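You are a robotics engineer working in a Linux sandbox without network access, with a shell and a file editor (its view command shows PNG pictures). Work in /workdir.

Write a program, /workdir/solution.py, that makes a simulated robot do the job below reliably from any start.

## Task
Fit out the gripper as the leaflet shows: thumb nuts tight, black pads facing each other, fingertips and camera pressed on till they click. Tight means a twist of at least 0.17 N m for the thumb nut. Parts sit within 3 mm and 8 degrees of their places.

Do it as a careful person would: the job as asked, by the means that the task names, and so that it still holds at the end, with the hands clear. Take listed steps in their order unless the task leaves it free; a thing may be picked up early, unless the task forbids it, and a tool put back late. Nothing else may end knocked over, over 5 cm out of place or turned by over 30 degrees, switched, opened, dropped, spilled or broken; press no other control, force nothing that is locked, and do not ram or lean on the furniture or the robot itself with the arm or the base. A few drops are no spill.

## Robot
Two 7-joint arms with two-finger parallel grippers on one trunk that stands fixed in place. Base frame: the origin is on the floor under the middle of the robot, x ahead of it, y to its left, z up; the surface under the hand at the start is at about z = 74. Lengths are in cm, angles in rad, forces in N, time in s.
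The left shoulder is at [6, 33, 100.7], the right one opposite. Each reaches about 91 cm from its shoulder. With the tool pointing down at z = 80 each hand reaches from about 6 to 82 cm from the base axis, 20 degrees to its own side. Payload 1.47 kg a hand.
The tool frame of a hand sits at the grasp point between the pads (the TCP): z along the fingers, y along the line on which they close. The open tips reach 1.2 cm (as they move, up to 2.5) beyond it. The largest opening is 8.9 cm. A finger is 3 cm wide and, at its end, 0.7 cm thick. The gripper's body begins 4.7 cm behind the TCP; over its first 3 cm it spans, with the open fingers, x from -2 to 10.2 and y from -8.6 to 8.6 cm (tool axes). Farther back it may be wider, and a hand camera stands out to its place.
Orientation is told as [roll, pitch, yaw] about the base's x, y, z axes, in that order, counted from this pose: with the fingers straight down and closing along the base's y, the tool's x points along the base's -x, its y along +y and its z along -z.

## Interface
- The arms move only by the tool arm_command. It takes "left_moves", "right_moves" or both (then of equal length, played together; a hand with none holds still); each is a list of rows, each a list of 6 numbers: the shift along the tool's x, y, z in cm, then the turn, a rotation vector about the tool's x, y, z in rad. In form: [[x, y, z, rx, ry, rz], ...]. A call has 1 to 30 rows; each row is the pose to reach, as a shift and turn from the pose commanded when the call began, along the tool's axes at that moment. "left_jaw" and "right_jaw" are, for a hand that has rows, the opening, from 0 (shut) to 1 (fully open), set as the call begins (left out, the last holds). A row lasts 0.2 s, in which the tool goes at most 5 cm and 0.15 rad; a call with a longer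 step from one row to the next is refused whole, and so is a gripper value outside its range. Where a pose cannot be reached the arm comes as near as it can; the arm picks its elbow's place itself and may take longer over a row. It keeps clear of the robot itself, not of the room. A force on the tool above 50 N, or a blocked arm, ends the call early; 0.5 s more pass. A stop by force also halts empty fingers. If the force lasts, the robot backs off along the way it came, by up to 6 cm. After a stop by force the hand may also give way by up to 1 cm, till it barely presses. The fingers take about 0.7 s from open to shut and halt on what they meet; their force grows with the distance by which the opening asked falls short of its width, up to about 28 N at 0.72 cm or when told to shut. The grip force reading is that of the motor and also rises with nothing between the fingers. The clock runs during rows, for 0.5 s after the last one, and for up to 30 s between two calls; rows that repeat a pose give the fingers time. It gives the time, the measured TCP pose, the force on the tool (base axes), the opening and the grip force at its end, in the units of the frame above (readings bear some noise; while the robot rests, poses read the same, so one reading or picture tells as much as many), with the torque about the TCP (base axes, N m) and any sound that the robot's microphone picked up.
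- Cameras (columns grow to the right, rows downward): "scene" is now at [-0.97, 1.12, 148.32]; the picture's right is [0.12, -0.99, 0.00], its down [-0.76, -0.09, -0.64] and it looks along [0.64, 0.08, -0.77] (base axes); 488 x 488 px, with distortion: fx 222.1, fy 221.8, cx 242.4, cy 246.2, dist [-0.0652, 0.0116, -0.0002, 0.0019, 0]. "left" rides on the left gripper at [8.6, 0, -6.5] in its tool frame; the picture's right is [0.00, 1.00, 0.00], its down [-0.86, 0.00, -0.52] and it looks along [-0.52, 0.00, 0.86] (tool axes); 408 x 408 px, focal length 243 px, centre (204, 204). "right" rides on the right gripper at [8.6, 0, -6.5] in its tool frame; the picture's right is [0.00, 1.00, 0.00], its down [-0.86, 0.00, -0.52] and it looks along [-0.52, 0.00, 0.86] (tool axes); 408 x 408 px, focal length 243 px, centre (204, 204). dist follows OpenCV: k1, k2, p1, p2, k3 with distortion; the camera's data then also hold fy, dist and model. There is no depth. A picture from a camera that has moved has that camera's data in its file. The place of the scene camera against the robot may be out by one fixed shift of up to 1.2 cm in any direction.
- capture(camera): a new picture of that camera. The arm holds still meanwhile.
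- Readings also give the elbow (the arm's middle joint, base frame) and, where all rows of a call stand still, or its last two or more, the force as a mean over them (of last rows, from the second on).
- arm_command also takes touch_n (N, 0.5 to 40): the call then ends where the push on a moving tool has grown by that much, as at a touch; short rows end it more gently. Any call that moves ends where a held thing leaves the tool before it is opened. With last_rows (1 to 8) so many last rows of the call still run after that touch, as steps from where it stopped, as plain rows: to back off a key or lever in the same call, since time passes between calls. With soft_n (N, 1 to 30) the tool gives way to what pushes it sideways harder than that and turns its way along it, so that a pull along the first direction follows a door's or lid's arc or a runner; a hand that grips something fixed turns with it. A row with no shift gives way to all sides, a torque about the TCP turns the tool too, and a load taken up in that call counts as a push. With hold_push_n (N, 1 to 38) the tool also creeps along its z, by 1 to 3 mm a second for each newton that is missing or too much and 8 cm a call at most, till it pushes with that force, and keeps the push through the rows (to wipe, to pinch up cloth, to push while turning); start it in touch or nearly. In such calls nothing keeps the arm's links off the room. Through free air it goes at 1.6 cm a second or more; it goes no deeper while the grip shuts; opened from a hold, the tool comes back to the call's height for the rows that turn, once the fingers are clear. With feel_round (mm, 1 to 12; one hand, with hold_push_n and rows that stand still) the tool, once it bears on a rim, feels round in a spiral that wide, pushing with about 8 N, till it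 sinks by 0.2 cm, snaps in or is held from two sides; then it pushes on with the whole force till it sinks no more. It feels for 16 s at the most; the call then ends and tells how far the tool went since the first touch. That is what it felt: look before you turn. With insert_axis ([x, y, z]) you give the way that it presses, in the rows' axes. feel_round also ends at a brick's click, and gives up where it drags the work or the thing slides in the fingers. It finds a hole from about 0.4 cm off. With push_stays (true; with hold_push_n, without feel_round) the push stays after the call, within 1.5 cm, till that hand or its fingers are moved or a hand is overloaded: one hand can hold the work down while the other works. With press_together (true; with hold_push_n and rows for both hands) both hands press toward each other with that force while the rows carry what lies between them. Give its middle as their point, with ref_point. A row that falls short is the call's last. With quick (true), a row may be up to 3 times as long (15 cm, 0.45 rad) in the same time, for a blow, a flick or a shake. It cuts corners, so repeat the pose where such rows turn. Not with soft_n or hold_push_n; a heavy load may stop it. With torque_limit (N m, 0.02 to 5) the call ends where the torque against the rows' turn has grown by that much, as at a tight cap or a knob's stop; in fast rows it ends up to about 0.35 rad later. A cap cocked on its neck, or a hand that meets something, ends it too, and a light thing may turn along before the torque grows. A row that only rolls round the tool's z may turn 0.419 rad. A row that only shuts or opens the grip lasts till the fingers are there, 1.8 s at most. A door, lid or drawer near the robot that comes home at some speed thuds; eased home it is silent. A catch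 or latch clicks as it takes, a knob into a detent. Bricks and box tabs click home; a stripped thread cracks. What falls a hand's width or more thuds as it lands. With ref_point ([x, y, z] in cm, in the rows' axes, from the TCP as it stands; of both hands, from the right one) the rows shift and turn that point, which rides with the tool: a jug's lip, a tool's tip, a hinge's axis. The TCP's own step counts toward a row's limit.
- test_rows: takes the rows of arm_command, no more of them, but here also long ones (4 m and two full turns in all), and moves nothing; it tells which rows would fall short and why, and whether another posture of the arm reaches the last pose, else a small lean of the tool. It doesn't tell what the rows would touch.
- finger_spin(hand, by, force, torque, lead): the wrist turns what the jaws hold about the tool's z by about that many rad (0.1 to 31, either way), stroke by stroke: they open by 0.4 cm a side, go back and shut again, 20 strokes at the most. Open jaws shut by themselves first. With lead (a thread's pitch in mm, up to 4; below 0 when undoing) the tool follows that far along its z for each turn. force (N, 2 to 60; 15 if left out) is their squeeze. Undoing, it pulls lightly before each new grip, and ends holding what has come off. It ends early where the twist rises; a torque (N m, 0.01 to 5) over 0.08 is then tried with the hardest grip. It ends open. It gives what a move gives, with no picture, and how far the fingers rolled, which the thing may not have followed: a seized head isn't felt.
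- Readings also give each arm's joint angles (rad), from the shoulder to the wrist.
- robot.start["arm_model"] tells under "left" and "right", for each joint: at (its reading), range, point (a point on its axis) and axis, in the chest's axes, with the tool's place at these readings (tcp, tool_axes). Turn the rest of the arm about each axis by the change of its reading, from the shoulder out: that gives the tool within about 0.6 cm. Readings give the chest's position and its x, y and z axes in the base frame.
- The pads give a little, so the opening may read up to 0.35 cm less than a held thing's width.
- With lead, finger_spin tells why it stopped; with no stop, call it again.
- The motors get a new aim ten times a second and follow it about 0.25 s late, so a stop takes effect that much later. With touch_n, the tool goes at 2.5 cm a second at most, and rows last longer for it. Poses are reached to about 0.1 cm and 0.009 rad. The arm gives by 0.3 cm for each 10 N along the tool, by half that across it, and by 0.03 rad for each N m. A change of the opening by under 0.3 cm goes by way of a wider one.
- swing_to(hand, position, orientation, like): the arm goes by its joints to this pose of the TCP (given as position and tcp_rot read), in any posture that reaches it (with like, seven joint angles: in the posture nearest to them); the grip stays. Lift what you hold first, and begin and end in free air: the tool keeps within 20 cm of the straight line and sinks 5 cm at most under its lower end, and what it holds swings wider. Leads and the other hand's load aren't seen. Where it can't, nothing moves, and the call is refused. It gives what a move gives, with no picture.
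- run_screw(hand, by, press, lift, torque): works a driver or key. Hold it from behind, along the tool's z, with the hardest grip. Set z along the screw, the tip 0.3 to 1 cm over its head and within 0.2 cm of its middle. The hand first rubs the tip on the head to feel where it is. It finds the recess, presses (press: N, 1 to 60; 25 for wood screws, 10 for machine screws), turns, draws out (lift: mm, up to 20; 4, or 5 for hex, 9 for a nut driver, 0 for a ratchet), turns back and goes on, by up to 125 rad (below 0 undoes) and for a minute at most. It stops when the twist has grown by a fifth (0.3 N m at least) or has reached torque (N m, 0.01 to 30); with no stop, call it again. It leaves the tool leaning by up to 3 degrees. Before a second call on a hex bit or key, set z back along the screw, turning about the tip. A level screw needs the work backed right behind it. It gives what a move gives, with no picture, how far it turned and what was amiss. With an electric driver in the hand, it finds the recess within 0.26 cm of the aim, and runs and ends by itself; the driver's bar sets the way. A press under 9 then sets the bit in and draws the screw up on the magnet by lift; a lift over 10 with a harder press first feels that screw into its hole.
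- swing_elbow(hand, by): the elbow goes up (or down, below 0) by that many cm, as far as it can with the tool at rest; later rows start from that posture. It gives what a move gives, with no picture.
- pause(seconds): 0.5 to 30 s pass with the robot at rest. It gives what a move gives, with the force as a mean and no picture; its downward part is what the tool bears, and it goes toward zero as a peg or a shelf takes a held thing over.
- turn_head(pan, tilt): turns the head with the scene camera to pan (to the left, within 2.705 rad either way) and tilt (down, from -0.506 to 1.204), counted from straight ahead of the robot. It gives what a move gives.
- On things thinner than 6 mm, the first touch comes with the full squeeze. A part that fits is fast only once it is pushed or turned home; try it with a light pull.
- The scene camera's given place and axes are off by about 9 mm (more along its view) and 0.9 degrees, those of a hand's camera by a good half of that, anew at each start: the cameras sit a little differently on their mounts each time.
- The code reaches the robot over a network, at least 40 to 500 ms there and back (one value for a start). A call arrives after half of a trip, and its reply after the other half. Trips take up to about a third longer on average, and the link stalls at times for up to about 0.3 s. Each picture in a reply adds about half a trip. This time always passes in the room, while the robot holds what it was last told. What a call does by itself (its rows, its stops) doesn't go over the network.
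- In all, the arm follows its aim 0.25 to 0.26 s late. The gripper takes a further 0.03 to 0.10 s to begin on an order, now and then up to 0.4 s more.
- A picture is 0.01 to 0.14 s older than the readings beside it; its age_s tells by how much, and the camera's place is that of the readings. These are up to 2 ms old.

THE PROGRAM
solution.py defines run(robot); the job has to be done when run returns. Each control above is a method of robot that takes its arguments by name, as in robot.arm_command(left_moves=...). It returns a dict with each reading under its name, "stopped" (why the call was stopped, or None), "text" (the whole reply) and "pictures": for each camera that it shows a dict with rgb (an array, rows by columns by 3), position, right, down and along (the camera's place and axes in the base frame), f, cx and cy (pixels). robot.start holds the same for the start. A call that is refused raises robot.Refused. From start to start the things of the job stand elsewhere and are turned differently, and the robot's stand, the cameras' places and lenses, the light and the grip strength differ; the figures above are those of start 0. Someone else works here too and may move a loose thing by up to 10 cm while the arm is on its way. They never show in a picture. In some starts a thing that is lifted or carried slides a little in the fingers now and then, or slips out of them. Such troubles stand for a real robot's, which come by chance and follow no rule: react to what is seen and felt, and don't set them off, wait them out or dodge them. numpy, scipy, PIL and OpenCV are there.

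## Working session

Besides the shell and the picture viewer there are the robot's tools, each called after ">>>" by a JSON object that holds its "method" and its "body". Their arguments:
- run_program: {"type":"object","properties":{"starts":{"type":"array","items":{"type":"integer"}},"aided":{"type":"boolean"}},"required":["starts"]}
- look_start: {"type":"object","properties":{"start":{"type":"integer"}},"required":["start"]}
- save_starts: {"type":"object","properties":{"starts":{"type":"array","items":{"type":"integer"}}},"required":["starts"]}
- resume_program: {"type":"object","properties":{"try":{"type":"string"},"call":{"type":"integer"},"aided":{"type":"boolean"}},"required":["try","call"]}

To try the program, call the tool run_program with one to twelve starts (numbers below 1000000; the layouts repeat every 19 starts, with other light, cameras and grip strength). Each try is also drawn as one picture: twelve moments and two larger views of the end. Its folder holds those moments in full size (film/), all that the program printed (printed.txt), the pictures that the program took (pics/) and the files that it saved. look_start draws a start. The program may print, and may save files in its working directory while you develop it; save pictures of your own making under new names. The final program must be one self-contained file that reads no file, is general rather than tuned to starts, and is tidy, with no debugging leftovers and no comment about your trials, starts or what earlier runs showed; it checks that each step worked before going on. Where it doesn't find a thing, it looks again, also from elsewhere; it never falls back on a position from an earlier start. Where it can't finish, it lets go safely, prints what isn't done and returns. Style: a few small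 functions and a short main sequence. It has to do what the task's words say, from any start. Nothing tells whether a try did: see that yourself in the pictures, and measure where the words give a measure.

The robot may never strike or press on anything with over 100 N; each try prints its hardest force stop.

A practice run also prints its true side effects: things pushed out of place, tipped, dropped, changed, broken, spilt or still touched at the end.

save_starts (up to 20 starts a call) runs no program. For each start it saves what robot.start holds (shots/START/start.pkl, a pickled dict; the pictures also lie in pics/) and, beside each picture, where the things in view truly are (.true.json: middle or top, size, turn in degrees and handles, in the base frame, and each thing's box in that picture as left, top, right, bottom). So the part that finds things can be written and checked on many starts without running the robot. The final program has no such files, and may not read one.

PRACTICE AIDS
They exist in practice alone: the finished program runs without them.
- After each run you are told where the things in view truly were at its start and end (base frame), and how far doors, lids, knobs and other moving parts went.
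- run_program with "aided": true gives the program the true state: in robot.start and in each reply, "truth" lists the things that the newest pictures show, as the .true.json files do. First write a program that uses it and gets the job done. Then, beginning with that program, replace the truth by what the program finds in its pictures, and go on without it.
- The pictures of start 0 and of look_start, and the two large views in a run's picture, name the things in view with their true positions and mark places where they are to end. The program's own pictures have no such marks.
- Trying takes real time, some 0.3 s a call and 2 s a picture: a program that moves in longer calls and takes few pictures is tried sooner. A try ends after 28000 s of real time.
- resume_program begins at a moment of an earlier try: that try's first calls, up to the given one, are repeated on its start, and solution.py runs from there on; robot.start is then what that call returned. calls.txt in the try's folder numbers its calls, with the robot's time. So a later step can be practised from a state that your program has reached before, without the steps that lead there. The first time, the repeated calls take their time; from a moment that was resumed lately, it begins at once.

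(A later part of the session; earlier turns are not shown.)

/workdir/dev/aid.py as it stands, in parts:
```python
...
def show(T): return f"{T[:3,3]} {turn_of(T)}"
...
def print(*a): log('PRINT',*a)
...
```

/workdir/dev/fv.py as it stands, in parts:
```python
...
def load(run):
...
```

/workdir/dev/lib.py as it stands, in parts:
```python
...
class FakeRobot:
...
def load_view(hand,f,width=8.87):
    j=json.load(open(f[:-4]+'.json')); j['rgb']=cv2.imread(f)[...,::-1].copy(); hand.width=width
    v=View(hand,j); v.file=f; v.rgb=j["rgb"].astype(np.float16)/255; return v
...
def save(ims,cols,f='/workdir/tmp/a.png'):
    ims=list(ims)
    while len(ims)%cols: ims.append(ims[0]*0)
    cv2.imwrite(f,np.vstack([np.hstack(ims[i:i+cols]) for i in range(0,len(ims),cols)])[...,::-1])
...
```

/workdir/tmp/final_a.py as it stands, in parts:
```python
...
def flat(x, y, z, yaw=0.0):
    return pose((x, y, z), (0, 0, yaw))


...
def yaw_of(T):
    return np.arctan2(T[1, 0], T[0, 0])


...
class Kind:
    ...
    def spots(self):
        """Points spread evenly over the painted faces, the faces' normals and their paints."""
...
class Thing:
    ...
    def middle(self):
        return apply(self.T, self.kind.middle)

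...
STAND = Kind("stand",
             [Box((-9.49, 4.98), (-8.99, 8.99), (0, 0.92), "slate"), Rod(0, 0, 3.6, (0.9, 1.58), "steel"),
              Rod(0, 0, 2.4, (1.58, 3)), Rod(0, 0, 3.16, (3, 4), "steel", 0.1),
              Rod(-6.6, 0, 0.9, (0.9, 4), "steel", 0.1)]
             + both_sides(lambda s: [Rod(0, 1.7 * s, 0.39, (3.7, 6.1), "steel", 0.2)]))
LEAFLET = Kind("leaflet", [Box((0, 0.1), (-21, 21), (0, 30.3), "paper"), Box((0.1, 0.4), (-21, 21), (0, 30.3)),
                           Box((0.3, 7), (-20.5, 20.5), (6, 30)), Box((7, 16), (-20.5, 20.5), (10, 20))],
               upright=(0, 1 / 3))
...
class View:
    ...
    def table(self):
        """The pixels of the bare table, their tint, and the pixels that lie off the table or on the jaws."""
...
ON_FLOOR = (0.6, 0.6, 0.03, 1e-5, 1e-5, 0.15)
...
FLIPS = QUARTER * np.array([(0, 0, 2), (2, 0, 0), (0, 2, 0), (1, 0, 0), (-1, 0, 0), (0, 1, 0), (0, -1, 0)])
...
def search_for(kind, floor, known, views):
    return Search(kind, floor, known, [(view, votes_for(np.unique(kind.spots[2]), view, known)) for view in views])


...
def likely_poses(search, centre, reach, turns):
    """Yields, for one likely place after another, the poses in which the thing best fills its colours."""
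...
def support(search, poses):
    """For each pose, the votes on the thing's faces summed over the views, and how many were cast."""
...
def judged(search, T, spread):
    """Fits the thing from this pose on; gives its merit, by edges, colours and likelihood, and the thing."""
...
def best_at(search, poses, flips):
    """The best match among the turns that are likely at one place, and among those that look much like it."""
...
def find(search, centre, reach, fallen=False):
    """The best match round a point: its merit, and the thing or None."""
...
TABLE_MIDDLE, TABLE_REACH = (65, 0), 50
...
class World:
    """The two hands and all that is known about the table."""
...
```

>>> {"method": "run_program", "body": {"starts": [96,97,98,99,100]}}

```text
start 96: the program ran to its end; ended at 1476 s after 737 calls; force stops 0; side effects: none; picture: runs/037_start96/film.png
truly, at the start (base frame, cm): camera plate middle [55.1, 22.1, 75.6], turned -98.0 degrees; gripper body middle [75.1, 35.4, 78.1], turned -91.0 degrees; gripper finger middle [66.7, -6.0, 77.6], turned -165.0 degrees; gripper finger middle [76.4, 22.3, 77.6], turned -91.0 degrees; thumb nut middle [71.3, -17.2, 74.7], turned -11.0 degrees; fingertip middle [56.5, -18.6, 75.4], turned 162.0 degrees; thumb nut middle [56.3, 0.2, 74.7], turned -100.0 degrees; fingertip middle [57.0, -8.6, 75.4], turned -10.0 degrees; wrist camera middle [50.4, -14.8, 75.4], turned 176.0 degrees; plate rest middle [54.0, 30.4, 74.7], turned -117.0 degrees
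truly, at the end (base frame, cm): camera plate middle [63.8, 11.4, 78.8], turned -89.0 degrees; gripper body middle [66.8, 11.5, 82.8], turned 90.0 degrees; gripper finger middle [66.8, 15.9, 89.0], turned 90.0 degrees; gripper finger middle [66.8, 7.0, 89.0], turned -91.0 degrees; thumb nut middle [66.8, 5.2, 86.9], turned 31.0 degrees; fingertip middle [66.8, 9.6, 92.6], turned -89.0 degrees; thumb nut middle [66.8, 17.8, 86.9], turned -107.0 degrees; fingertip middle [66.8, 13.3, 92.6], turned 89.0 degrees; wrist camera middle [60.2, 11.3, 80.1], turned -89.0 degrees; plate rest middle [54.0, 30.4, 74.7], turned -117.0 degrees

start 97: the program ran to its end; ended at 484 s after 255 calls; force stops 0; side effects: none; picture: runs/037_start97/film.png
truly, at the start (base frame, cm): camera plate middle [72.0, -6.5, 75.5], turned 176.0 degrees; gripper body middle [75.1, 34.7, 78.1], turned 96.0 degrees; gripper finger middle [57.4, 3.2, 77.6], turned 178.0 degrees; gripper finger middle [60.9, -20.0, 77.6], turned 108.0 degrees; thumb nut middle [57.3, 12.5, 74.7], turned -123.0 degrees; fingertip middle [51.4, -2.9, 75.4], turned -170.0 degrees; thumb nut middle [76.2, -15.7, 74.7], turned 12.0 degrees; fingertip middle [76.4, -29.5, 75.4], turned -118.0 degrees; wrist camera middle [44.6, -7.0, 75.4], turned -96.0 degrees
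truly, at the end (base frame, cm): camera plate middle [72.0, -6.5, 75.5], turned 176.0 degrees; gripper body middle [75.1, 34.7, 78.1], turned 96.0 degrees; gripper finger middle [57.4, 3.2, 77.6], turned 178.0 degrees; gripper finger middle [60.9, -20.0, 77.6], turned 108.0 degrees; thumb nut middle [57.3, 12.5, 74.7], turned -123.0 degrees; fingertip middle [51.4, -2.9, 75.4], turned -170.0 degrees; thumb nut middle [76.2, -15.7, 74.7], turned 12.0 degrees; fingertip middle [76.4, -29.5, 75.4], turned -118.0 degrees; wrist camera middle [44.6, -7.0, 75.4], turned -96.0 degrees; plate rest middle [63.8, 23.5, 74.7], turned -90.0 degrees
Stopped: the stand was not found. Not fitted: camera plate, gripper body, gripper finger, gripper finger, thumb nut, thumb nut, fingertip, fingertip, wrist camera

start 98: the program ran to its end; ended at 1547 s after 809 calls; force stops 0; side effects: none; picture: runs/037_start98/film.png
truly, at the start (base frame, cm): camera plate middle [48.8, 0.0, 74.8], turned 40.0 degrees; gripper body middle [72.2, 28.2, 78.1], turned 46.0 degrees; gripper finger middle [51.4, -28.1, 77.6], turned -34.0 degrees; gripper finger middle [62.9, -21.7, 77.6], turned -169.0 degrees; thumb nut middle [57.7, -7.9, 74.7], turned -8.0 degrees; fingertip middle [64.4, -14.0, 75.4], turned -25.0 degrees; thumb nut middle [78.0, 12.4, 74.7], turned -21.0 degrees; fingertip middle [77.3, 6.5, 75.4], turned 165.0 degrees; wrist camera middle [67.5, -6.0, 75.4], turned 160.0 degrees; plate rest middle [58.8, 23.5, 74.7], turned -90.0 degrees
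truly, at the end (base frame, cm): camera plate middle [63.8, 6.5, 78.8], turned -90.0 degrees; gripper body middle [66.8, 6.5, 82.8], turned -90.0 degrees; gripper finger middle [66.8, 2.1, 89.0], turned -88.0 degrees; gripper finger middle [66.8, 10.9, 89.0], turned 90.0 degrees; thumb nut middle [66.9, 12.8, 86.9], turned -33.0 degrees; fingertip middle [66.7, 4.7, 92.6], turned -89.0 degrees; thumb nut middle [66.8, 0.2, 86.9], turned -58.0 degrees; fingertip middle [66.8, 8.3, 92.6], turned 89.0 degrees; wrist camera middle [60.2, 6.5, 80.1], turned 90.0 degrees; plate rest middle [58.8, 23.5, 74.7], turned -90.0 degrees
Trying again: the camera plate did not come between the fingers

start 99: the program ran to its end; ended at 1170 s after 670 calls; force stops 0; side effects: none; picture: runs/037_start99/film.png
truly, at the start (base frame, cm): camera plate middle [60.5, 28.8, 76.2], turned -170.0 degrees; gripper body middle [50.7, 8.5, 78.1], turned -160.0 degrees; gripper finger middle [73.1, -21.9, 77.6], turned -70.0 degrees; gripper finger middle [75.3, 12.2, 77.6], turned -180.0 degrees; thumb nut middle [73.2, 20.5, 74.7], turned 30.0 degrees; fingertip middle [45.4, -18.4, 75.4], turned 86.0 degrees; thumb nut middle [53.8, -5.2, 74.7], turned -14.0 degrees; fingertip middle [73.4, -6.3, 75.4], turned -132.0 degrees; wrist camera middle [61.5, -4.2, 75.4], turned 17.0 degrees; plate rest middle [61.2, 27.6, 74.7], turned -65.0 degrees
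truly, at the end (base frame, cm): camera plate middle [63.8, 11.4, 78.8], turned -89.0 degrees; gripper body middle [66.8, 11.5, 82.8], turned 89.0 degrees; gripper finger middle [66.7, 7.1, 89.0], turned -91.0 degrees; gripper finger middle [66.9, 15.9, 89.0], turned 89.0 degrees; thumb nut middle [66.7, 5.2, 86.9], turned -96.0 degrees; fingertip middle [66.8, 13.3, 92.6], turned 90.0 degrees; thumb nut middle [66.9, 17.8, 86.9], turned -37.0 degrees; fingertip middle [66.7, 9.7, 92.6], turned -91.0 degrees; wrist camera middle [60.2, 11.3, 80.1], turned 91.0 degrees; plate rest middle [61.2, 27.6, 74.7], turned -65.0 degrees

start 100: the program ran to its end; ended at 1388 s after 707 calls; force stops 0; side effects: none; picture: runs/037_start100/film.png
truly, at the start (base frame, cm): camera plate middle [46.7, 20.2, 74.8], turned 77.0 degrees; gripper body middle [70.9, 32.9, 78.1], turned 58.0 degrees; gripper finger middle [65.9, -2.8, 77.6], turned -135.0 degrees; gripper finger middle [58.6, -15.2, 77.6], turned 40.0 degrees; thumb nut middle [72.4, 21.6, 74.7], turned -113.0 degrees; fingertip middle [58.2, -4.3, 75.4], turned 52.0 degrees; thumb nut middle [46.5, -27.9, 74.7], turned -90.0 degrees; fingertip middle [49.0, -1.8, 75.4], turned -17.0 degrees; wrist camera middle [74.1, 5.8, 75.4], turned -114.0 degrees; plate rest middle [58.8, 28.5, 74.7], turned -90.0 degrees
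truly, at the end (base frame, cm): camera plate middle [63.8, 11.5, 78.8], turned -89.0 degrees; gripper body middle [66.8, 11.5, 82.8], turned -91.0 degrees; gripper finger middle [66.7, 7.1, 89.0], turned -90.0 degrees; gripper finger middle [66.9, 15.9, 89.0], turned 90.0 degrees; thumb nut middle [66.9, 17.8, 86.9], turned -107.0 degrees; fingertip middle [66.9, 13.3, 92.6], turned 89.0 degrees; thumb nut middle [66.7, 5.2, 86.9], turned 14.0 degrees; fingertip middle [66.7, 9.7, 92.6], turned -89.0 degrees; wrist camera middle [60.2, 11.4, 80.1], turned 90.0 degrees; plate rest middle [58.8, 28.5, 74.7], turned -90.0 degrees
Trying again: the fingertip sits badly in the fingers
```

View /workdir/runs/037_start97/film.png

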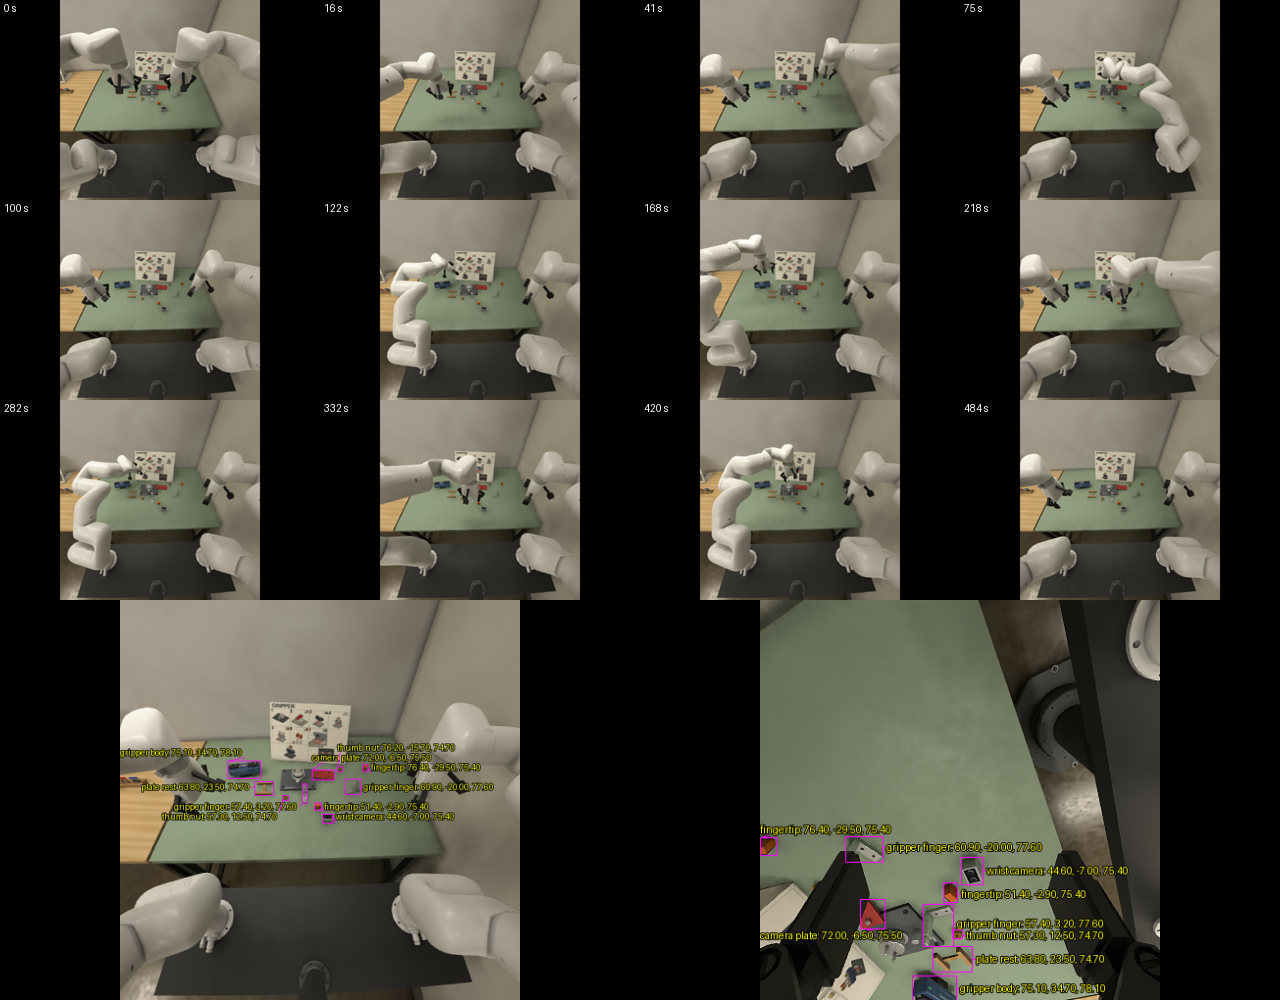

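```bash
cd /workdir; ls runs/037_start97 runs/037_start97/pics | head -40; ls runs/037_start97/pics | wc -l; cat dev/mont.py; cat dev/lib.py; cat runs/037_start97/pics/$(ls runs/037_start97/pics | grep json | sed -n 8p)
```

```text
runs/037_start97:
calls.txt
film
film.png
pics
printed.txt
solution.py

runs/037_start97/pics:
000_left.json
000_left.png
000_right.json
000_right.png
000_scene.json
000_scene.png
008_right.json
008_right.png
016_left.json
016_left.png
019_left.json
019_left.png
023_left.json
023_left.png
028_right.json
028_right.png
042_right.json
042_right.png
046_right.json
046_right.png
050_right.json
050_right.png
053_right.json
053_right.png
057_right.json
057_right.png
063_right.json
063_right.png
079_left.json
079_left.png
082_left.json
110
import cv2,glob,numpy as np,sys
# usage: mont.py dir cols scale [idx...]
d=sys.argv[1]; cols=int(sys.argv[2]); sc=float(sys.argv[3])
fs=[f for f in sorted(glob.glob(d+'/pics/*.png')) if 'scene' not in f and '/000_' not in f]
if len(sys.argv)>4: fs=[fs[int(i)] for i in sys.argv[4:]]
ims=[]
for f in fs:
    im=cv2.resize(np.ascontiguousarray(cv2.imread(f)[::-1,::-1]),None,fx=sc,fy=sc,interpolation=cv2.INTER_CUBIC)
    cv2.putText(im,f.split('/')[-1][:-4],(5,im.shape[0]-8),0,0.5,(0,255,255),1); ims.append(im)
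while len(ims)%cols: ims.append(ims[0]*0)
cv2.imwrite('tmp/a.png',np.vstack([np.hstack(ims[i:i+cols]) for i in range(0,len(ims),cols)]))
# offline: load the sources, fake hands and views from saved pictures
import glob,json,pickle,sys,time,os
for f in sorted(glob.glob('/workdir/src/[0-9]*.py')): exec(compile(open(f).read(),f,'exec'),globals())
np.set_printoptions(suppress=True,precision=3,linewidth=200)
class FakeRobot:
    def __init__(s,start=0): s.start=pickle.load(open(f'/workdir/shots/{start}/start.pkl','rb'))
def load_view(hand,f,width=8.87):
    j=json.load(open(f[:-4]+'.json')); j['rgb']=cv2.imread(f)[...,::-1].copy(); hand.width=width
    v=View(hand,j); v.file=f; v.rgb=j["rgb"].astype(np.float16)/255; return v
def draw(v,things,z=2,crop=None,others=(),at=None,gamma=1):
    im=cv2.resize((np.float32(v.rgb)**gamma*255).astype(np.uint8),None,fx=z,fy=z,interpolation=cv2.INTER_CUBIC); alluv=[]
    for t in things:
        P,uv,n=v.outline(t,others,2.5); alluv.append(uv)
        for u in (uv+.5)*z-.5: cv2.circle(im,(int(round(u[0]*16)),int(round(u[1]*16))),10,(0,255,255),-1,cv2.LINE_AA,4)
    if crop:
        c=(v.project(things[0].middle if at is None else at))*z
        im=cv2.getRectSubPix(im,(crop,crop),tuple(float(x) for x in np.clip(c,0,408*z)))
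    return np.ascontiguousarray(im[::-1,::-1])
def save(ims,cols,f='/workdir/tmp/a.png'):
    ims=list(ims)
    while len(ims)%cols: ims.append(ims[0]*0)
    cv2.imwrite(f,np.vstack([np.hstack(ims[i:i+cols]) for i in range(0,len(ims),cols)])[...,::-1])
JOINTS=[False]
class Kin(FakeRobot):
    """kinematic stand-in"""
    class Refused(Exception): pass
    def __init__(s,start):
        super().__init__(start); s.state={k:v for k,v in s.start.items() if k not in('pictures','arm_model')}; s.h={n:Hand(s,n) for n in('left','right')}; s.T={n:h.at for n,h in s.h.items()}; s.rows=0; s.calls=0
    def fk(s,n,joints):
        m=s.h[n].model; T=np.eye(4); pts=[]
        for point,axis,turn in zip(m["point"],m["axis"],joints-m["at"]): pts.append(apply(T,point)); T=T@pose(point,np.multiply(axis,turn))@inv(pose(point))
        return T,np.array(pts)+[0,0,100.7]
    def track(s,n,j,T):
        if not hasattr(s,'T0'): s.T0={m:inv(s.fk(m,s.h[m].joints)[0])@pose((0,0,-100.7))@s.h[m].at for m in s.h}; s.stat={m:dict(ey=99,j1=0,j7=0,j3=0,j5=0,j6=-9,j6m=9,j4=9,err=0,swings=0) for m in s.h}
        for _ in range(4):
            C=pose((0,0,100.7))@s.fk(n,j)[0]@s.T0[n]; tw=np.r_[T[:3,3]-C[:3,3],turn_of(T@inv(C))]; d=np.linalg.pinv(s.h[n].jacobian(j))@tw; j=j+d/max(1,np.abs(d).max()/.25)
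        st=s.stat[n]; st['ey']=min(st['ey'],s.fk(n,j)[1][3,1]); st['err']=max(st['err'],np.linalg.norm(tw[:3])); st['j4']=min(st['j4'],j[3]); st['j6']=max(st['j6'],j[5]); st['j6m']=min(st['j6m'],j[5])
        for k,i in (('j1',0),('j3',2),('j5',4),('j7',6)): st[k]=max(st[k],abs(j[i]))
        s.state[n+'_joint angles']=j; return j
    def swing_to(s,hand,position,orientation,like):
        s.track(hand,np.array(like),s.T[hand]); s.stat[hand]['swings']+=1; s.state.update(text='',stopped=None); return dict(s.state)
    def arm_command(s,**k):
        s.calls+=1
        for n in s.T:
            if n+'_moves' in k:
                if JOINTS[0]:
                    for r in k[n+'_moves']: s.track(n,np.array(s.state[n+'_joint angles']),s.T[n]@pose(r[:3],r[3:]))
                r=k[n+'_moves'][-1]; s.rows+=len(k[n+'_moves']); s.T[n]=T=s.T[n]@pose(r[:3],r[3:])
                s.state[n+'_position']=T[:3,3]; s.state[n+'_tcp_rot']=Rotation.from_matrix((T@DOWN)[:3,:3]).as_euler('xyz')
                if not JOINTS[0]: s.state[n+'_joint angles']=[0]*6+[s.h[n].posture(T)[1]*s.h[n].side]
            if n+'_jaw' in k: s.state[n+'_gripper_width']=k[n+'_jaw']*OPEN
        s.state.update(text='',stopped=None); return dict(s.state)
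    def capture(s,camera):
        C=s.T[camera]@MOUNT
        return dict(pictures={camera:dict(position=C[:3,3],right=C[:3,0],down=C[:3,1],along=C[:3,2],f=243,cx=204,cy=204,rgb=np.full((408,408,3),100,np.uint8))})
_aid=open('/workdir/dev/aid.py').read(); exec(_aid[:_aid.index('CALLS=[0]; LOG')]); CALLS=[0]
STANDS=pickle.load(open('/workdir/tmp/stands.pkl','rb'))
def truth_of(s):
    out=[]
    for c in ('scene','left','right'):
        for t in json.load(open(f'/workdir/shots/{s}/pics/000_{c}.true.json'))['things']:
            if not any(t['name']==o['name'] and t['centre']==o['centre'] for o in out): out.append(t)
    return out
def kin_world(s):
    if not JOINTS[0]: Hand.tuck_elbow=lambda s:None; Hand.steady_rows=lambda s,p:min(25,len(p))
    w=World(Kin(s)); sx,sy=STANDS[s]['x'],STANDS[s]['y']
    w.things=[Thing(STAND,flat(sx,sy,74),True),Thing(LEAFLET,pose((81,sy,74),(0,.524,0)),True),Thing(WALL,flat(0,sy-60,74),True)]+[x for x in map(from_truth,truth_of(s)) if x]
    return w
exec([l for l in _aid.split('\n') if l.startswith('def describe')][0])
def load_state(f):
    s=int(f.split('start')[1].split('/')[0])%19; return restore(Kin(s),pickle.load(open(f,'rb')))
{"position": [34.1, -19.11, 104.79], "right": [0.2608, 0.9654, 0.0006], "down": [0.8271, -0.2237, 0.5157], "along": [0.498, -0.134, -0.8568], "f": 242.7, "cx": 204.0, "cy": 204.0, "age_s": 0.028}
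```

```bash
cd /workdir; python3 dev/mont.py runs/037_start97 5 0.7 0 1 2 3 4 5 6 7 8 9 10 11 12 13 14; sed -n 1,30p runs/037_start97/calls.txt | cut -c1-200; cat runs/037_start97/pics/000_left.json; cat runs/037_start97/pics/000_right.json;  cat runs/037_start97/pics/016_left.json
```

```text
1 1.4 s swing_to
2 2.8 s swing_to
3 5.2 s arm_command
4 6.6 s swing_to
5 7.7 s arm_command
6 8.7 s arm_command
7 9.0 s capture
8 10.7 s swing_to
9 12.1 s swing_to
10 13.4 s swing_to
11 15.0 s arm_command
12 15.9 s arm_command
13 16.2 s capture
14 18.6 s arm_command
15 19.6 s arm_command
16 19.8 s capture
17 22.9 s arm_command
18 23.9 s arm_command
19 24.1 s capture
20 27.4 s arm_command
21 29.4 s arm_command
22 30.3 s arm_command
23 30.6 s capture
24 32.0 s swing_to
25 33.5 s arm_command
26 34.8 s swing_to
27 36.1 s swing_to
28 37.4 s swing_to
29 38.6 s swing_to
30 39.8 s arm_command
{"position": [27.49, 14.85, 116.57], "right": [-0.0, 1.0, -0.0], "down": [0.8556, 0.0, 0.5176], "along": [0.5176, 0.0, -0.8556], "f": 242.7, "cx": 204.0, "cy": 204.0, "age_s": 0.046}{"position": [28.36, -12.95, 116.32], "right": [-0.0006, 1.0, 0.0003], "down": [0.8557, 0.0003, 0.5174], "along": [0.5174, 0.0006, -0.8557], "f": 242.7, "cx": 204.0, "cy": 204.0, "age_s": 0.021}{"position": [33.73, 19.38, 105.02], "right": [-0.2607, 0.9654, 0.0012], "down": [0.8271, 0.2227, 0.5161], "along": [0.4979, 0.1356, -0.8565], "f": 242.7, "cx": 204.0, "cy": 204.0, "age_s": 0.031}
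```

View /workdir/tmp/a.png

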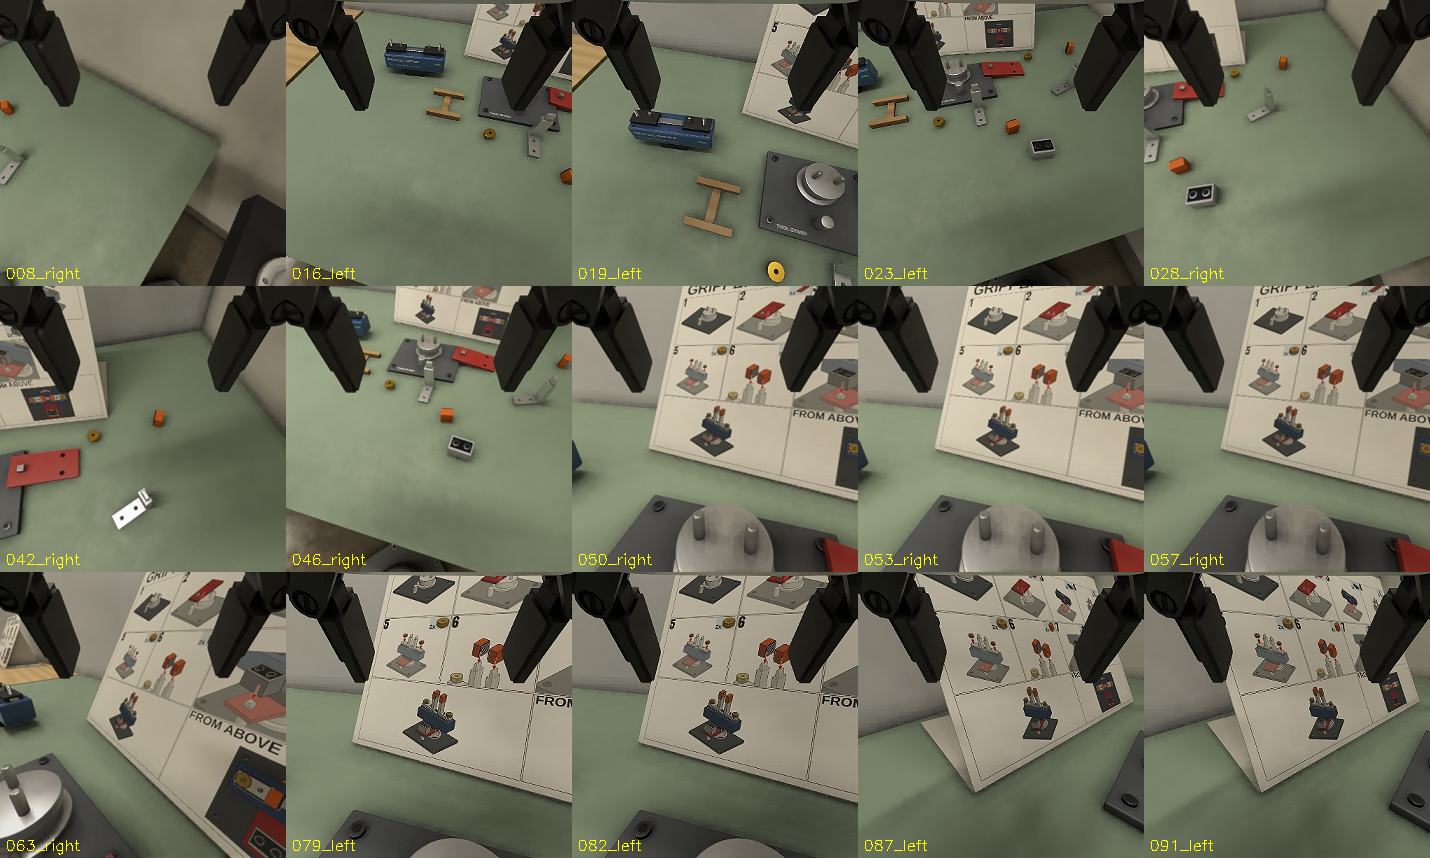

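```bash
cd /workdir/dev; cat > t31.py <<'EOF'
# replay the rough search for the stand from a run's first pictures
from lib import *
def first_views(d,n=9):
    w=World(FakeRobot(0)); H={h.name:h for h in w.hands}
    fs=[f for f in sorted(glob.glob(d+'/pics/*.png')) if 'scene' not in f][:n]
    return w,[load_view(H[f[:-4].split('_')[-1]],f) for f in fs]
if __name__=='__main__':
    w,views=first_views('/workdir/runs/'+sys.argv[1])
    print([h.table_tint for h in w.hands],[v.table[1] for v in views])
    search=search_for(STAND,74.,[],views)
    print([h.table_tint for h in w.hands])
    kind=STAND; yaws=np.radians(np.arange(0,360,15)); turns=np.array([flat(0,0,0,y)@kind.rests[0] for y in yaws])
    for poses in itertools.islice(likely_poses(search,TABLE_MIDDLE,45,turns),8):
        m,t=best_at(search,poses,FLIPS[:1]); print(poses[0][:3,3],m,t and show(t.T), t and support(search,t.T[None]).T)
    print(judged(search,flat(71.8,6.5,74),ON_FLOOR)[0],support(search,flat(71.8,6.5,74)[None]).T,np.unique(kind.spots[2]))
    ims=[]
    for v,votes in search.evidence:
        ims.append(np.ascontiguousarray((np.float32(v.rgb)*255).astype(np.uint8)[::-1,::-1])); x=np.float32(votes[:,1:-1,1:-1]); ims.append(np.ascontiguousarray((np.dstack([x[0],x[1],x[1]])*127+128).astype(np.uint8)[::-1,::-1]))
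    save([cv2.resize(i,None,fx=.6,fy=.6) for i in ims],6)
EOF
python3 t31.py 037_start97
```

```text
[None, None] [array([-0.075, -0.196, -0.699], dtype=float32), array([-0.068, -0.209, -0.643], dtype=float32), array([-0.069, -0.212, -0.714], dtype=float32), array([-0.076, -0.197, -0.751], dtype=float32), array([-0.077, -0.197, -0.76 ], dtype=float32), array([-0.075, -0.202, -0.836], dtype=float32), array([-0.07 , -0.214, -0.729], dtype=float32), array([-0.069, -0.214, -0.799], dtype=float32), array([-0.069, -0.209, -0.623], dtype=float32)]
[array([-0.07 , -0.197, -0.777], dtype=float32), array([-0.064, -0.208, -0.705], dtype=float32)]
[71.255  8.5   74.   ] 0.744808854405877 [71.129  8.031 73.976] [-0.    0.    0.11] [[5.859 7.273]]
[92.755  5.    74.   ] 0.6922313799421526 [91.6   -1.766 74.04 ] [-0.    -0.    -1.566] [[1.96  2.335]]
[92.755 13.    74.   ] 0.7834747572506576 [93.724 12.004 73.988] [-0.   -0.   -0.13] [[1.534 1.773]]
[91.255 -3.    74.   ] 0.7690386289257881 [92.057  2.999 73.959] [-0.     0.     1.445] [[2.106 2.331]]
[91.255 -9.5   74.   ] 0.6588516787291769 [87.14  -8.125 74.112] [-0.     0.     3.014] [[1.519 2.265]]
[82.255  5.    74.   ] 0.5388647537848046 [79.848  6.748 74.028] [-0.   -0.    1.21] [[3.043 5.37 ]]
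[99.255  2.    74.   ] 0.741881922419859 [92.795  5.666 74.105] [-0.     0.    -0.127] [[1.883 2.13 ]]
[ 99.255 -11.     74.   ] 0.6707676674265886 [92.821 -1.387 74.046] [-0.    -0.    -2.405] [[1.534 1.784]]
0.8896285187323871 [[5.459 7.39 ]] ['slate' 'steel']
```

View /workdir/tmp/a.png

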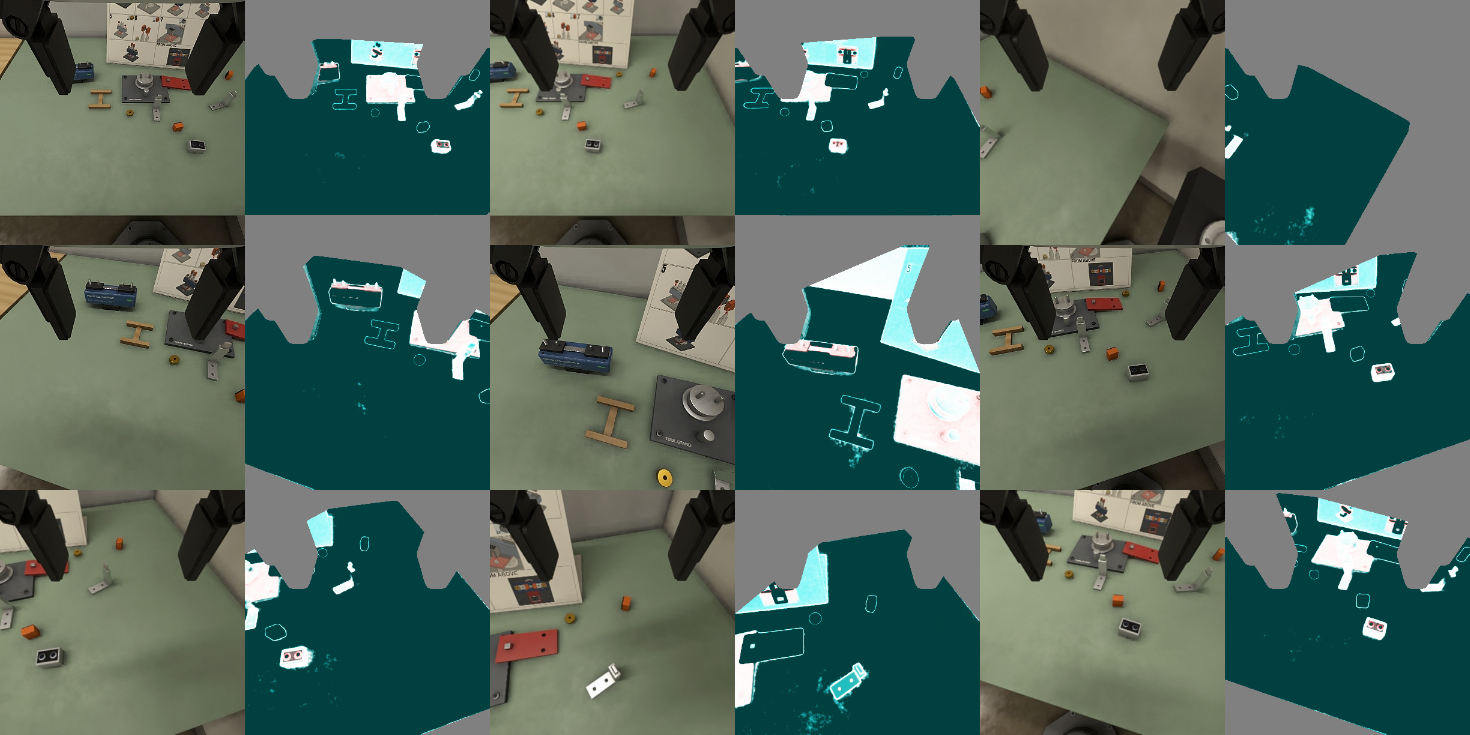

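```bash
cd /workdir; ls runs | awk -F_ '{print $1}' | uniq -c | tr '\n' ' '; cd dev; cat > t32.py <<'EOF'
from t31 import *
for d in sys.argv[1:]:
    s=int(d.split('start')[1]); st=STANDS[s%19]
    w,views=first_views(d)
    if len(views)<9: continue
    t0=time.time()
    m,leaf=find(search_for(LEAFLET,74.,[],views),TABLE_MIDDLE,55)
    out=f"{d[-11:]} leaf {m:.2f} {(leaf.T[:2,3]-[st['x'],st['y']]).round(1)} {yaw_of(leaf.T):.2f} |"
    for known in ([],[leaf]):
        search=search_for(STAND,74.,known,views); kind=STAND; yaws=np.radians(np.arange(0,360,15)); turns=np.array([flat(0,0,0,y)@kind.rests[0] for y in yaws]); res=[]
        for poses in itertools.islice(likely_poses(search,TABLE_MIDDLE,45,turns),6):
            m,t=best_at(search,poses,FLIPS[:1])
            if t: res.append((m,support(search,t.T[None])[0,0],np.linalg.norm(t.middle[:2]-[st['x']-2.25,st['y']])))
        good=[r for r in res if r[2]<4] or [(0,0,0)]; bad=[r for r in res if r[2]>=4] or [(0,0,0)]
        out+=f" first {res[0][2]:.1f} merit {max(good)[0]:.2f}/{max(bad)[0]:.2f} supp {max(r[1] for r in good):.1f}/{max(r[1] for r in bad):.1f} |"
    print(out,f'{time.time()-t0:.0f}s',flush=True)
EOF
(python3 t32.py ../runs/037_* ../runs/034_* > ../tmp/o1.txt 2>&1 &  python3 t32.py ../runs/026_* ../runs/030_* > ../tmp/o2.txt 2>&1; wait); cat ../tmp/o1.txt ../tmp/o2.txt
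```

```text
      1 002       1 003       1 004       1 005       1 006       1 007       1 008       2 009       2 010       1 011       1 012       1 013       1 014       1 015       1 016       1 017       1 018       1 019       1 020      10 021       9 022       2 023      10 024       3 025       6 026       1 027       2 028       1 029       4 030       1 031       1 032       1 033       6 034       1 035       1 036       5 037 37_start100 leaf 0.89 [16.7 -0.1] 0.08 | first 1.0 merit 1.01/0.77 supp 7.3/2.2 | first 1.0 merit 1.03/0.42 supp 7.3/2.8 | 35s
037_start96 leaf 1.04 [13.8 -0.5] -0.00 | first 1.1 merit 0.95/0.75 supp 6.6/2.5 | first 1.1 merit 0.95/0.00 supp 6.6/0.0 | 25s
037_start97 leaf 1.07 [11.4 -4.5] -0.12 | first 1.9 merit 0.74/0.78 supp 5.9/3.0 | first 1.9 merit 0.80/0.57 supp 5.9/0.9 | 29s
037_start98 leaf 1.02 [17.1  0.7] 0.03 | first 0.4 merit 1.08/0.70 supp 7.4/2.0 | first 0.4 merit 1.08/0.00 supp 7.4/0.0 | 28s
037_start99 leaf 1.04 [14.8 -2. ] 0.00 | first 0.3 merit 1.02/0.82 supp 6.6/1.9 | first 0.3 merit 1.02/0.46 supp 6.6/2.5 | 26s
034_start90 leaf 0.88 [16.7 -2.2] -0.02 | first 0.7 merit 0.99/0.73 supp 6.8/1.8 | first 0.7 merit 0.99/0.00 supp 6.8/0.0 | 38s
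034_start91 leaf 0.95 [14.1 -7.4] -0.01 | first 0.8 merit 1.06/0.77 supp 6.6/2.6 | first 0.8 merit 1.06/0.41 supp 6.6/2.9 | 27s
034_start92 leaf 1.05 [16.2  0.1] 0.01 | first 0.9 merit 1.06/0.80 supp 7.5/1.8 | first 0.9 merit 1.06/0.00 supp 7.5/0.0 | 27s
034_start93 leaf 0.95 [13.7  8.2] 0.05 | first 0.5 merit 1.04/0.76 supp 7.2/1.7 | first 0.5 merit 1.04/0.00 supp 7.2/0.0 | 24s
034_start94 leaf 1.07 [13.5  1. ] 0.06 | first 0.6 merit 0.93/0.79 supp 7.0/2.0 | first 0.6 merit 0.93/0.00 supp 7.0/0.0 | 30s
034_start95 leaf 1.21 [12.8  2.9] 0.04 | first 1.2 merit 1.14/0.79 supp 7.1/2.1 | first 1.2 merit 1.15/0.00 supp 7.1/0.0 | 25s
026_start80 leaf 1.12 [14.1 -2.4] 0.00 | first 0.6 merit 1.05/0.85 supp 7.0/2.5 | first 0.6 merit 1.05/0.00 supp 7.0/0.0 | 32s
026_start81 leaf 1.08 [15.8 -0. ] -0.00 | first 1.3 merit 1.04/0.74 supp 7.5/1.9 | first 1.3 merit 1.11/0.00 supp 7.5/0.0 | 28s
026_start82 leaf 1.16 [15.3  3.4] 0.03 | first 0.1 merit 1.14/0.79 supp 8.0/2.3 | first 0.1 merit 1.17/0.00 supp 8.0/0.0 | 27s
026_start83 leaf 1.09 [15.5  1.2] 0.01 | first 1.0 merit 1.02/0.80 supp 7.3/2.8 | first 1.0 merit 1.02/0.00 supp 7.3/0.0 | 29s
026_start84 leaf 1.16 [14.1  3.1] 0.02 | first 1.1 merit 1.00/0.79 supp 6.5/2.0 | first 1.1 merit 1.00/0.00 supp 6.5/0.0 | 28s
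026_start85 leaf 1.07 [15. -0.] -0.01 | first 0.5 merit 1.17/0.79 supp 7.9/2.0 | first 0.5 merit 1.17/0.00 supp 8.0/0.0 | 39s
030_start86 leaf 0.92 [14.1  5. ] 0.23 | first 1.3 merit 1.09/0.70 supp 7.2/2.0 | first 1.3 merit 1.09/0.41 supp 7.2/3.6 | 31s
030_start87 leaf 1.02 [14.   7.5] 0.07 | first 0.9 merit 0.94/0.75 supp 6.2/1.8 | first 0.9 merit 0.94/0.00 supp 6.7/0.0 | 26s
030_start88 leaf 1.21 [13.  -7.8] 0.08 | first 0.4 merit 1.19/0.81 supp 7.9/1.8 | first 0.4 merit 1.19/0.00 supp 8.0/0.0 | 28s
030_start89 leaf 1.43 [7.1 1.9] 0.10 | first 1.2 merit 1.27/0.80 supp 7.6/2.7 | first 1.2 merit 1.27/0.00 supp 7.6/0.0 | 29s
```

```bash
cd /workdir/dev; cat > t33.py <<'EOF'
from t31 import *
for d in sys.argv[1:]:
    s=int(d.split('start')[1]); st=STANDS[s%19]
    w,views=first_views(d)
    m,leaf=find(search_for(LEAFLET,74.,[],views),TABLE_MIDDLE,55)
    stand=find(search_for(STAND,74.,[leaf],views),TABLE_MIDDLE,45)[1]
    m2,leaf2=find(search_for(LEAFLET,74.,[stand],views),TABLE_MIDDLE,55)
    fin=sorted(glob.glob(d+'/state_*.pkl')); L=fin and [T for n,T,_,_ in pickle.load(open(fin[0],'rb'))['things'] if n=='leaflet']
    f=lambda T:f"{T[:2,3].round(1)} {yaw_of(T):.2f}"
    print(d[-11:],f'{m:.2f}',f(leaf.T),'|',f'{m2:.2f}',f(leaf2.T),'| final',L and f(L[0]),flush=True)
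EOF
(python3 t33.py ../runs/037_start97 ../runs/034_* > ../tmp/o1.txt 2>&1 &  python3 t33.py ../runs/026_start8[0-2] ../runs/030_* > ../tmp/o2.txt 2>&1; wait); cat ../tmp/o1.txt ../tmp/o2.txt; cat f1.py | head -30; ls -t f*.py e*.py | head -5; tail -30 aid.py | head -5; grep -l learn_scene *.py
```

```text
037_start97 1.07 [83.3  1.6] -0.12 | 1.07 [83.3  1.6] -0.12 | final []
034_start90 0.88 [88.1  4.2] -0.02 | 0.88 [88.1  4.2] -0.02 | final [87.   4.3] -0.01
034_start91 0.95 [80.7  4.2] -0.01 | 0.95 [80.7  4.2] -0.01 | final [80.2  4.2] -0.02
034_start92 1.05 [82.4  1.3] 0.01 | 1.05 [82.4  1.3] 0.01 | final [81.3  1.1] -0.01
034_start93 0.95 [79.9 19.9] 0.05 | 0.95 [79.9 19.9] 0.05 | final [79.9 19.5] 0.06
034_start94 1.07 [79.4  2.8] 0.06 | 1.03 [79.3  2.8] 0.06 | final [80.2  2.5] 0.05
034_start95 1.21 [80.6 14.5] 0.04 | 1.21 [80.6 14.5] 0.04 | final [80.8 14.5] 0.04
026_start80 1.12 [80.7  9.6] 0.00 | 1.15 [80.7  9.6] 0.00 | final [81.1  9.6] 0.00
026_start81 1.08 [82.1 11.5] -0.00 | 1.01 [82.4 11.4] 0.02 | final [81.5 11.6] -0.00
026_start82 1.16 [81.9 10.2] 0.03 | 1.14 [81.8 10.2] 0.03 | final [81.9 10.7] 0.02
030_start86 0.92 [80.3  6.4] 0.23 | 0.92 [80.3  6.4] 0.23 | final [79.   6.5] 0.19
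030_start87 1.02 [80.4 18. ] 0.07 | 1.13 [80.3 18. ] 0.07 | final [80.5 17.9] 0.07
030_start88 1.21 [80.  -1.1] 0.08 | 1.19 [80.  -1.1] 0.08 | final [79.7 -0.8] 0.08
030_start89 1.43 [74.3 13.8] 0.10 | 1.43 [74.3 13.8] 0.10 | final [74.7 14.1] 0.10
from off import *
fs=[f for f in sorted(glob.glob('/workdir/runs/005_start16/pics/*_left.png')) if '/000' not in f]
vs=[V(f) for f in fs[:6]]
def stand(p):
    S=[Box((p['bx0'],p['bx1']),(-p['by'],p['by']),(0,p['bz']),0.08),Rod(0,0,p['r1'],(p['bz'],p['z1']),0.03),Rod(0,0,2.4,(p['z1'],p['z2']),seen=False),Rod(0,0,p['r3'],(p['z2'],p['z3']),0.05),
       Rod(p['px'],0,p['pr'],(p['bz'],p['z3']),0.05),Rod(0,p['py'],p['pinr'],(p['z3'],p['pinz']),0.1),Rod(0,-p['py'],p['pinr'],(p['z3'],p['pinz']),0.1)]
    return S,flat(p['x'],p['y'],74,p['yaw'])
par=dict(x=66.8,y=1.67,yaw=0,bx0=-9.55,bx1=4.95,by=9,bz=0.6,r1=3.5,z1=1.0,z2=2.4,r3=3.1,z3=3.4,px=-6.7,pr=.85,py=1.72,pinr=.38,pinz=5.8,left2=0.4,left1=.25)
items=[(v,stand) for v in vs]
cam=['left%d'%i for i in range(6)]
joint(par,['x','y','yaw']+cam,items,[10,8,6,4])
joint(par,list(dict.fromkeys(list(par)+cam)),items,[6,4,3,2,2,1.5,1.5])
save([draw(v,[stand(par)],2.2,560) for v in vs],3)
pickle.dump(par,open('/workdir/tmp/par.pkl','wb'))
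fv.py
full.py
ev2.py
ev.py
e4.py
after('sits_at',lambda r,T0,w,h,t,goal: log('  seated' if r else '  PRINT not at its seat',show(goal)))
after('insert',lambda r,T0,w,p,*a: log('  inserted',delta(r,p.hand.at@inv(p.hand.hold))))
after('tighten',lambda r,T0,*a: log('  tight',r))
before('grip',lambda w,p: log(' pick',p.thing.kind.name,describe(p)))
before('shift',lambda w,t,s: print('shift',t.kind.name))
drop.py
x2.py
```

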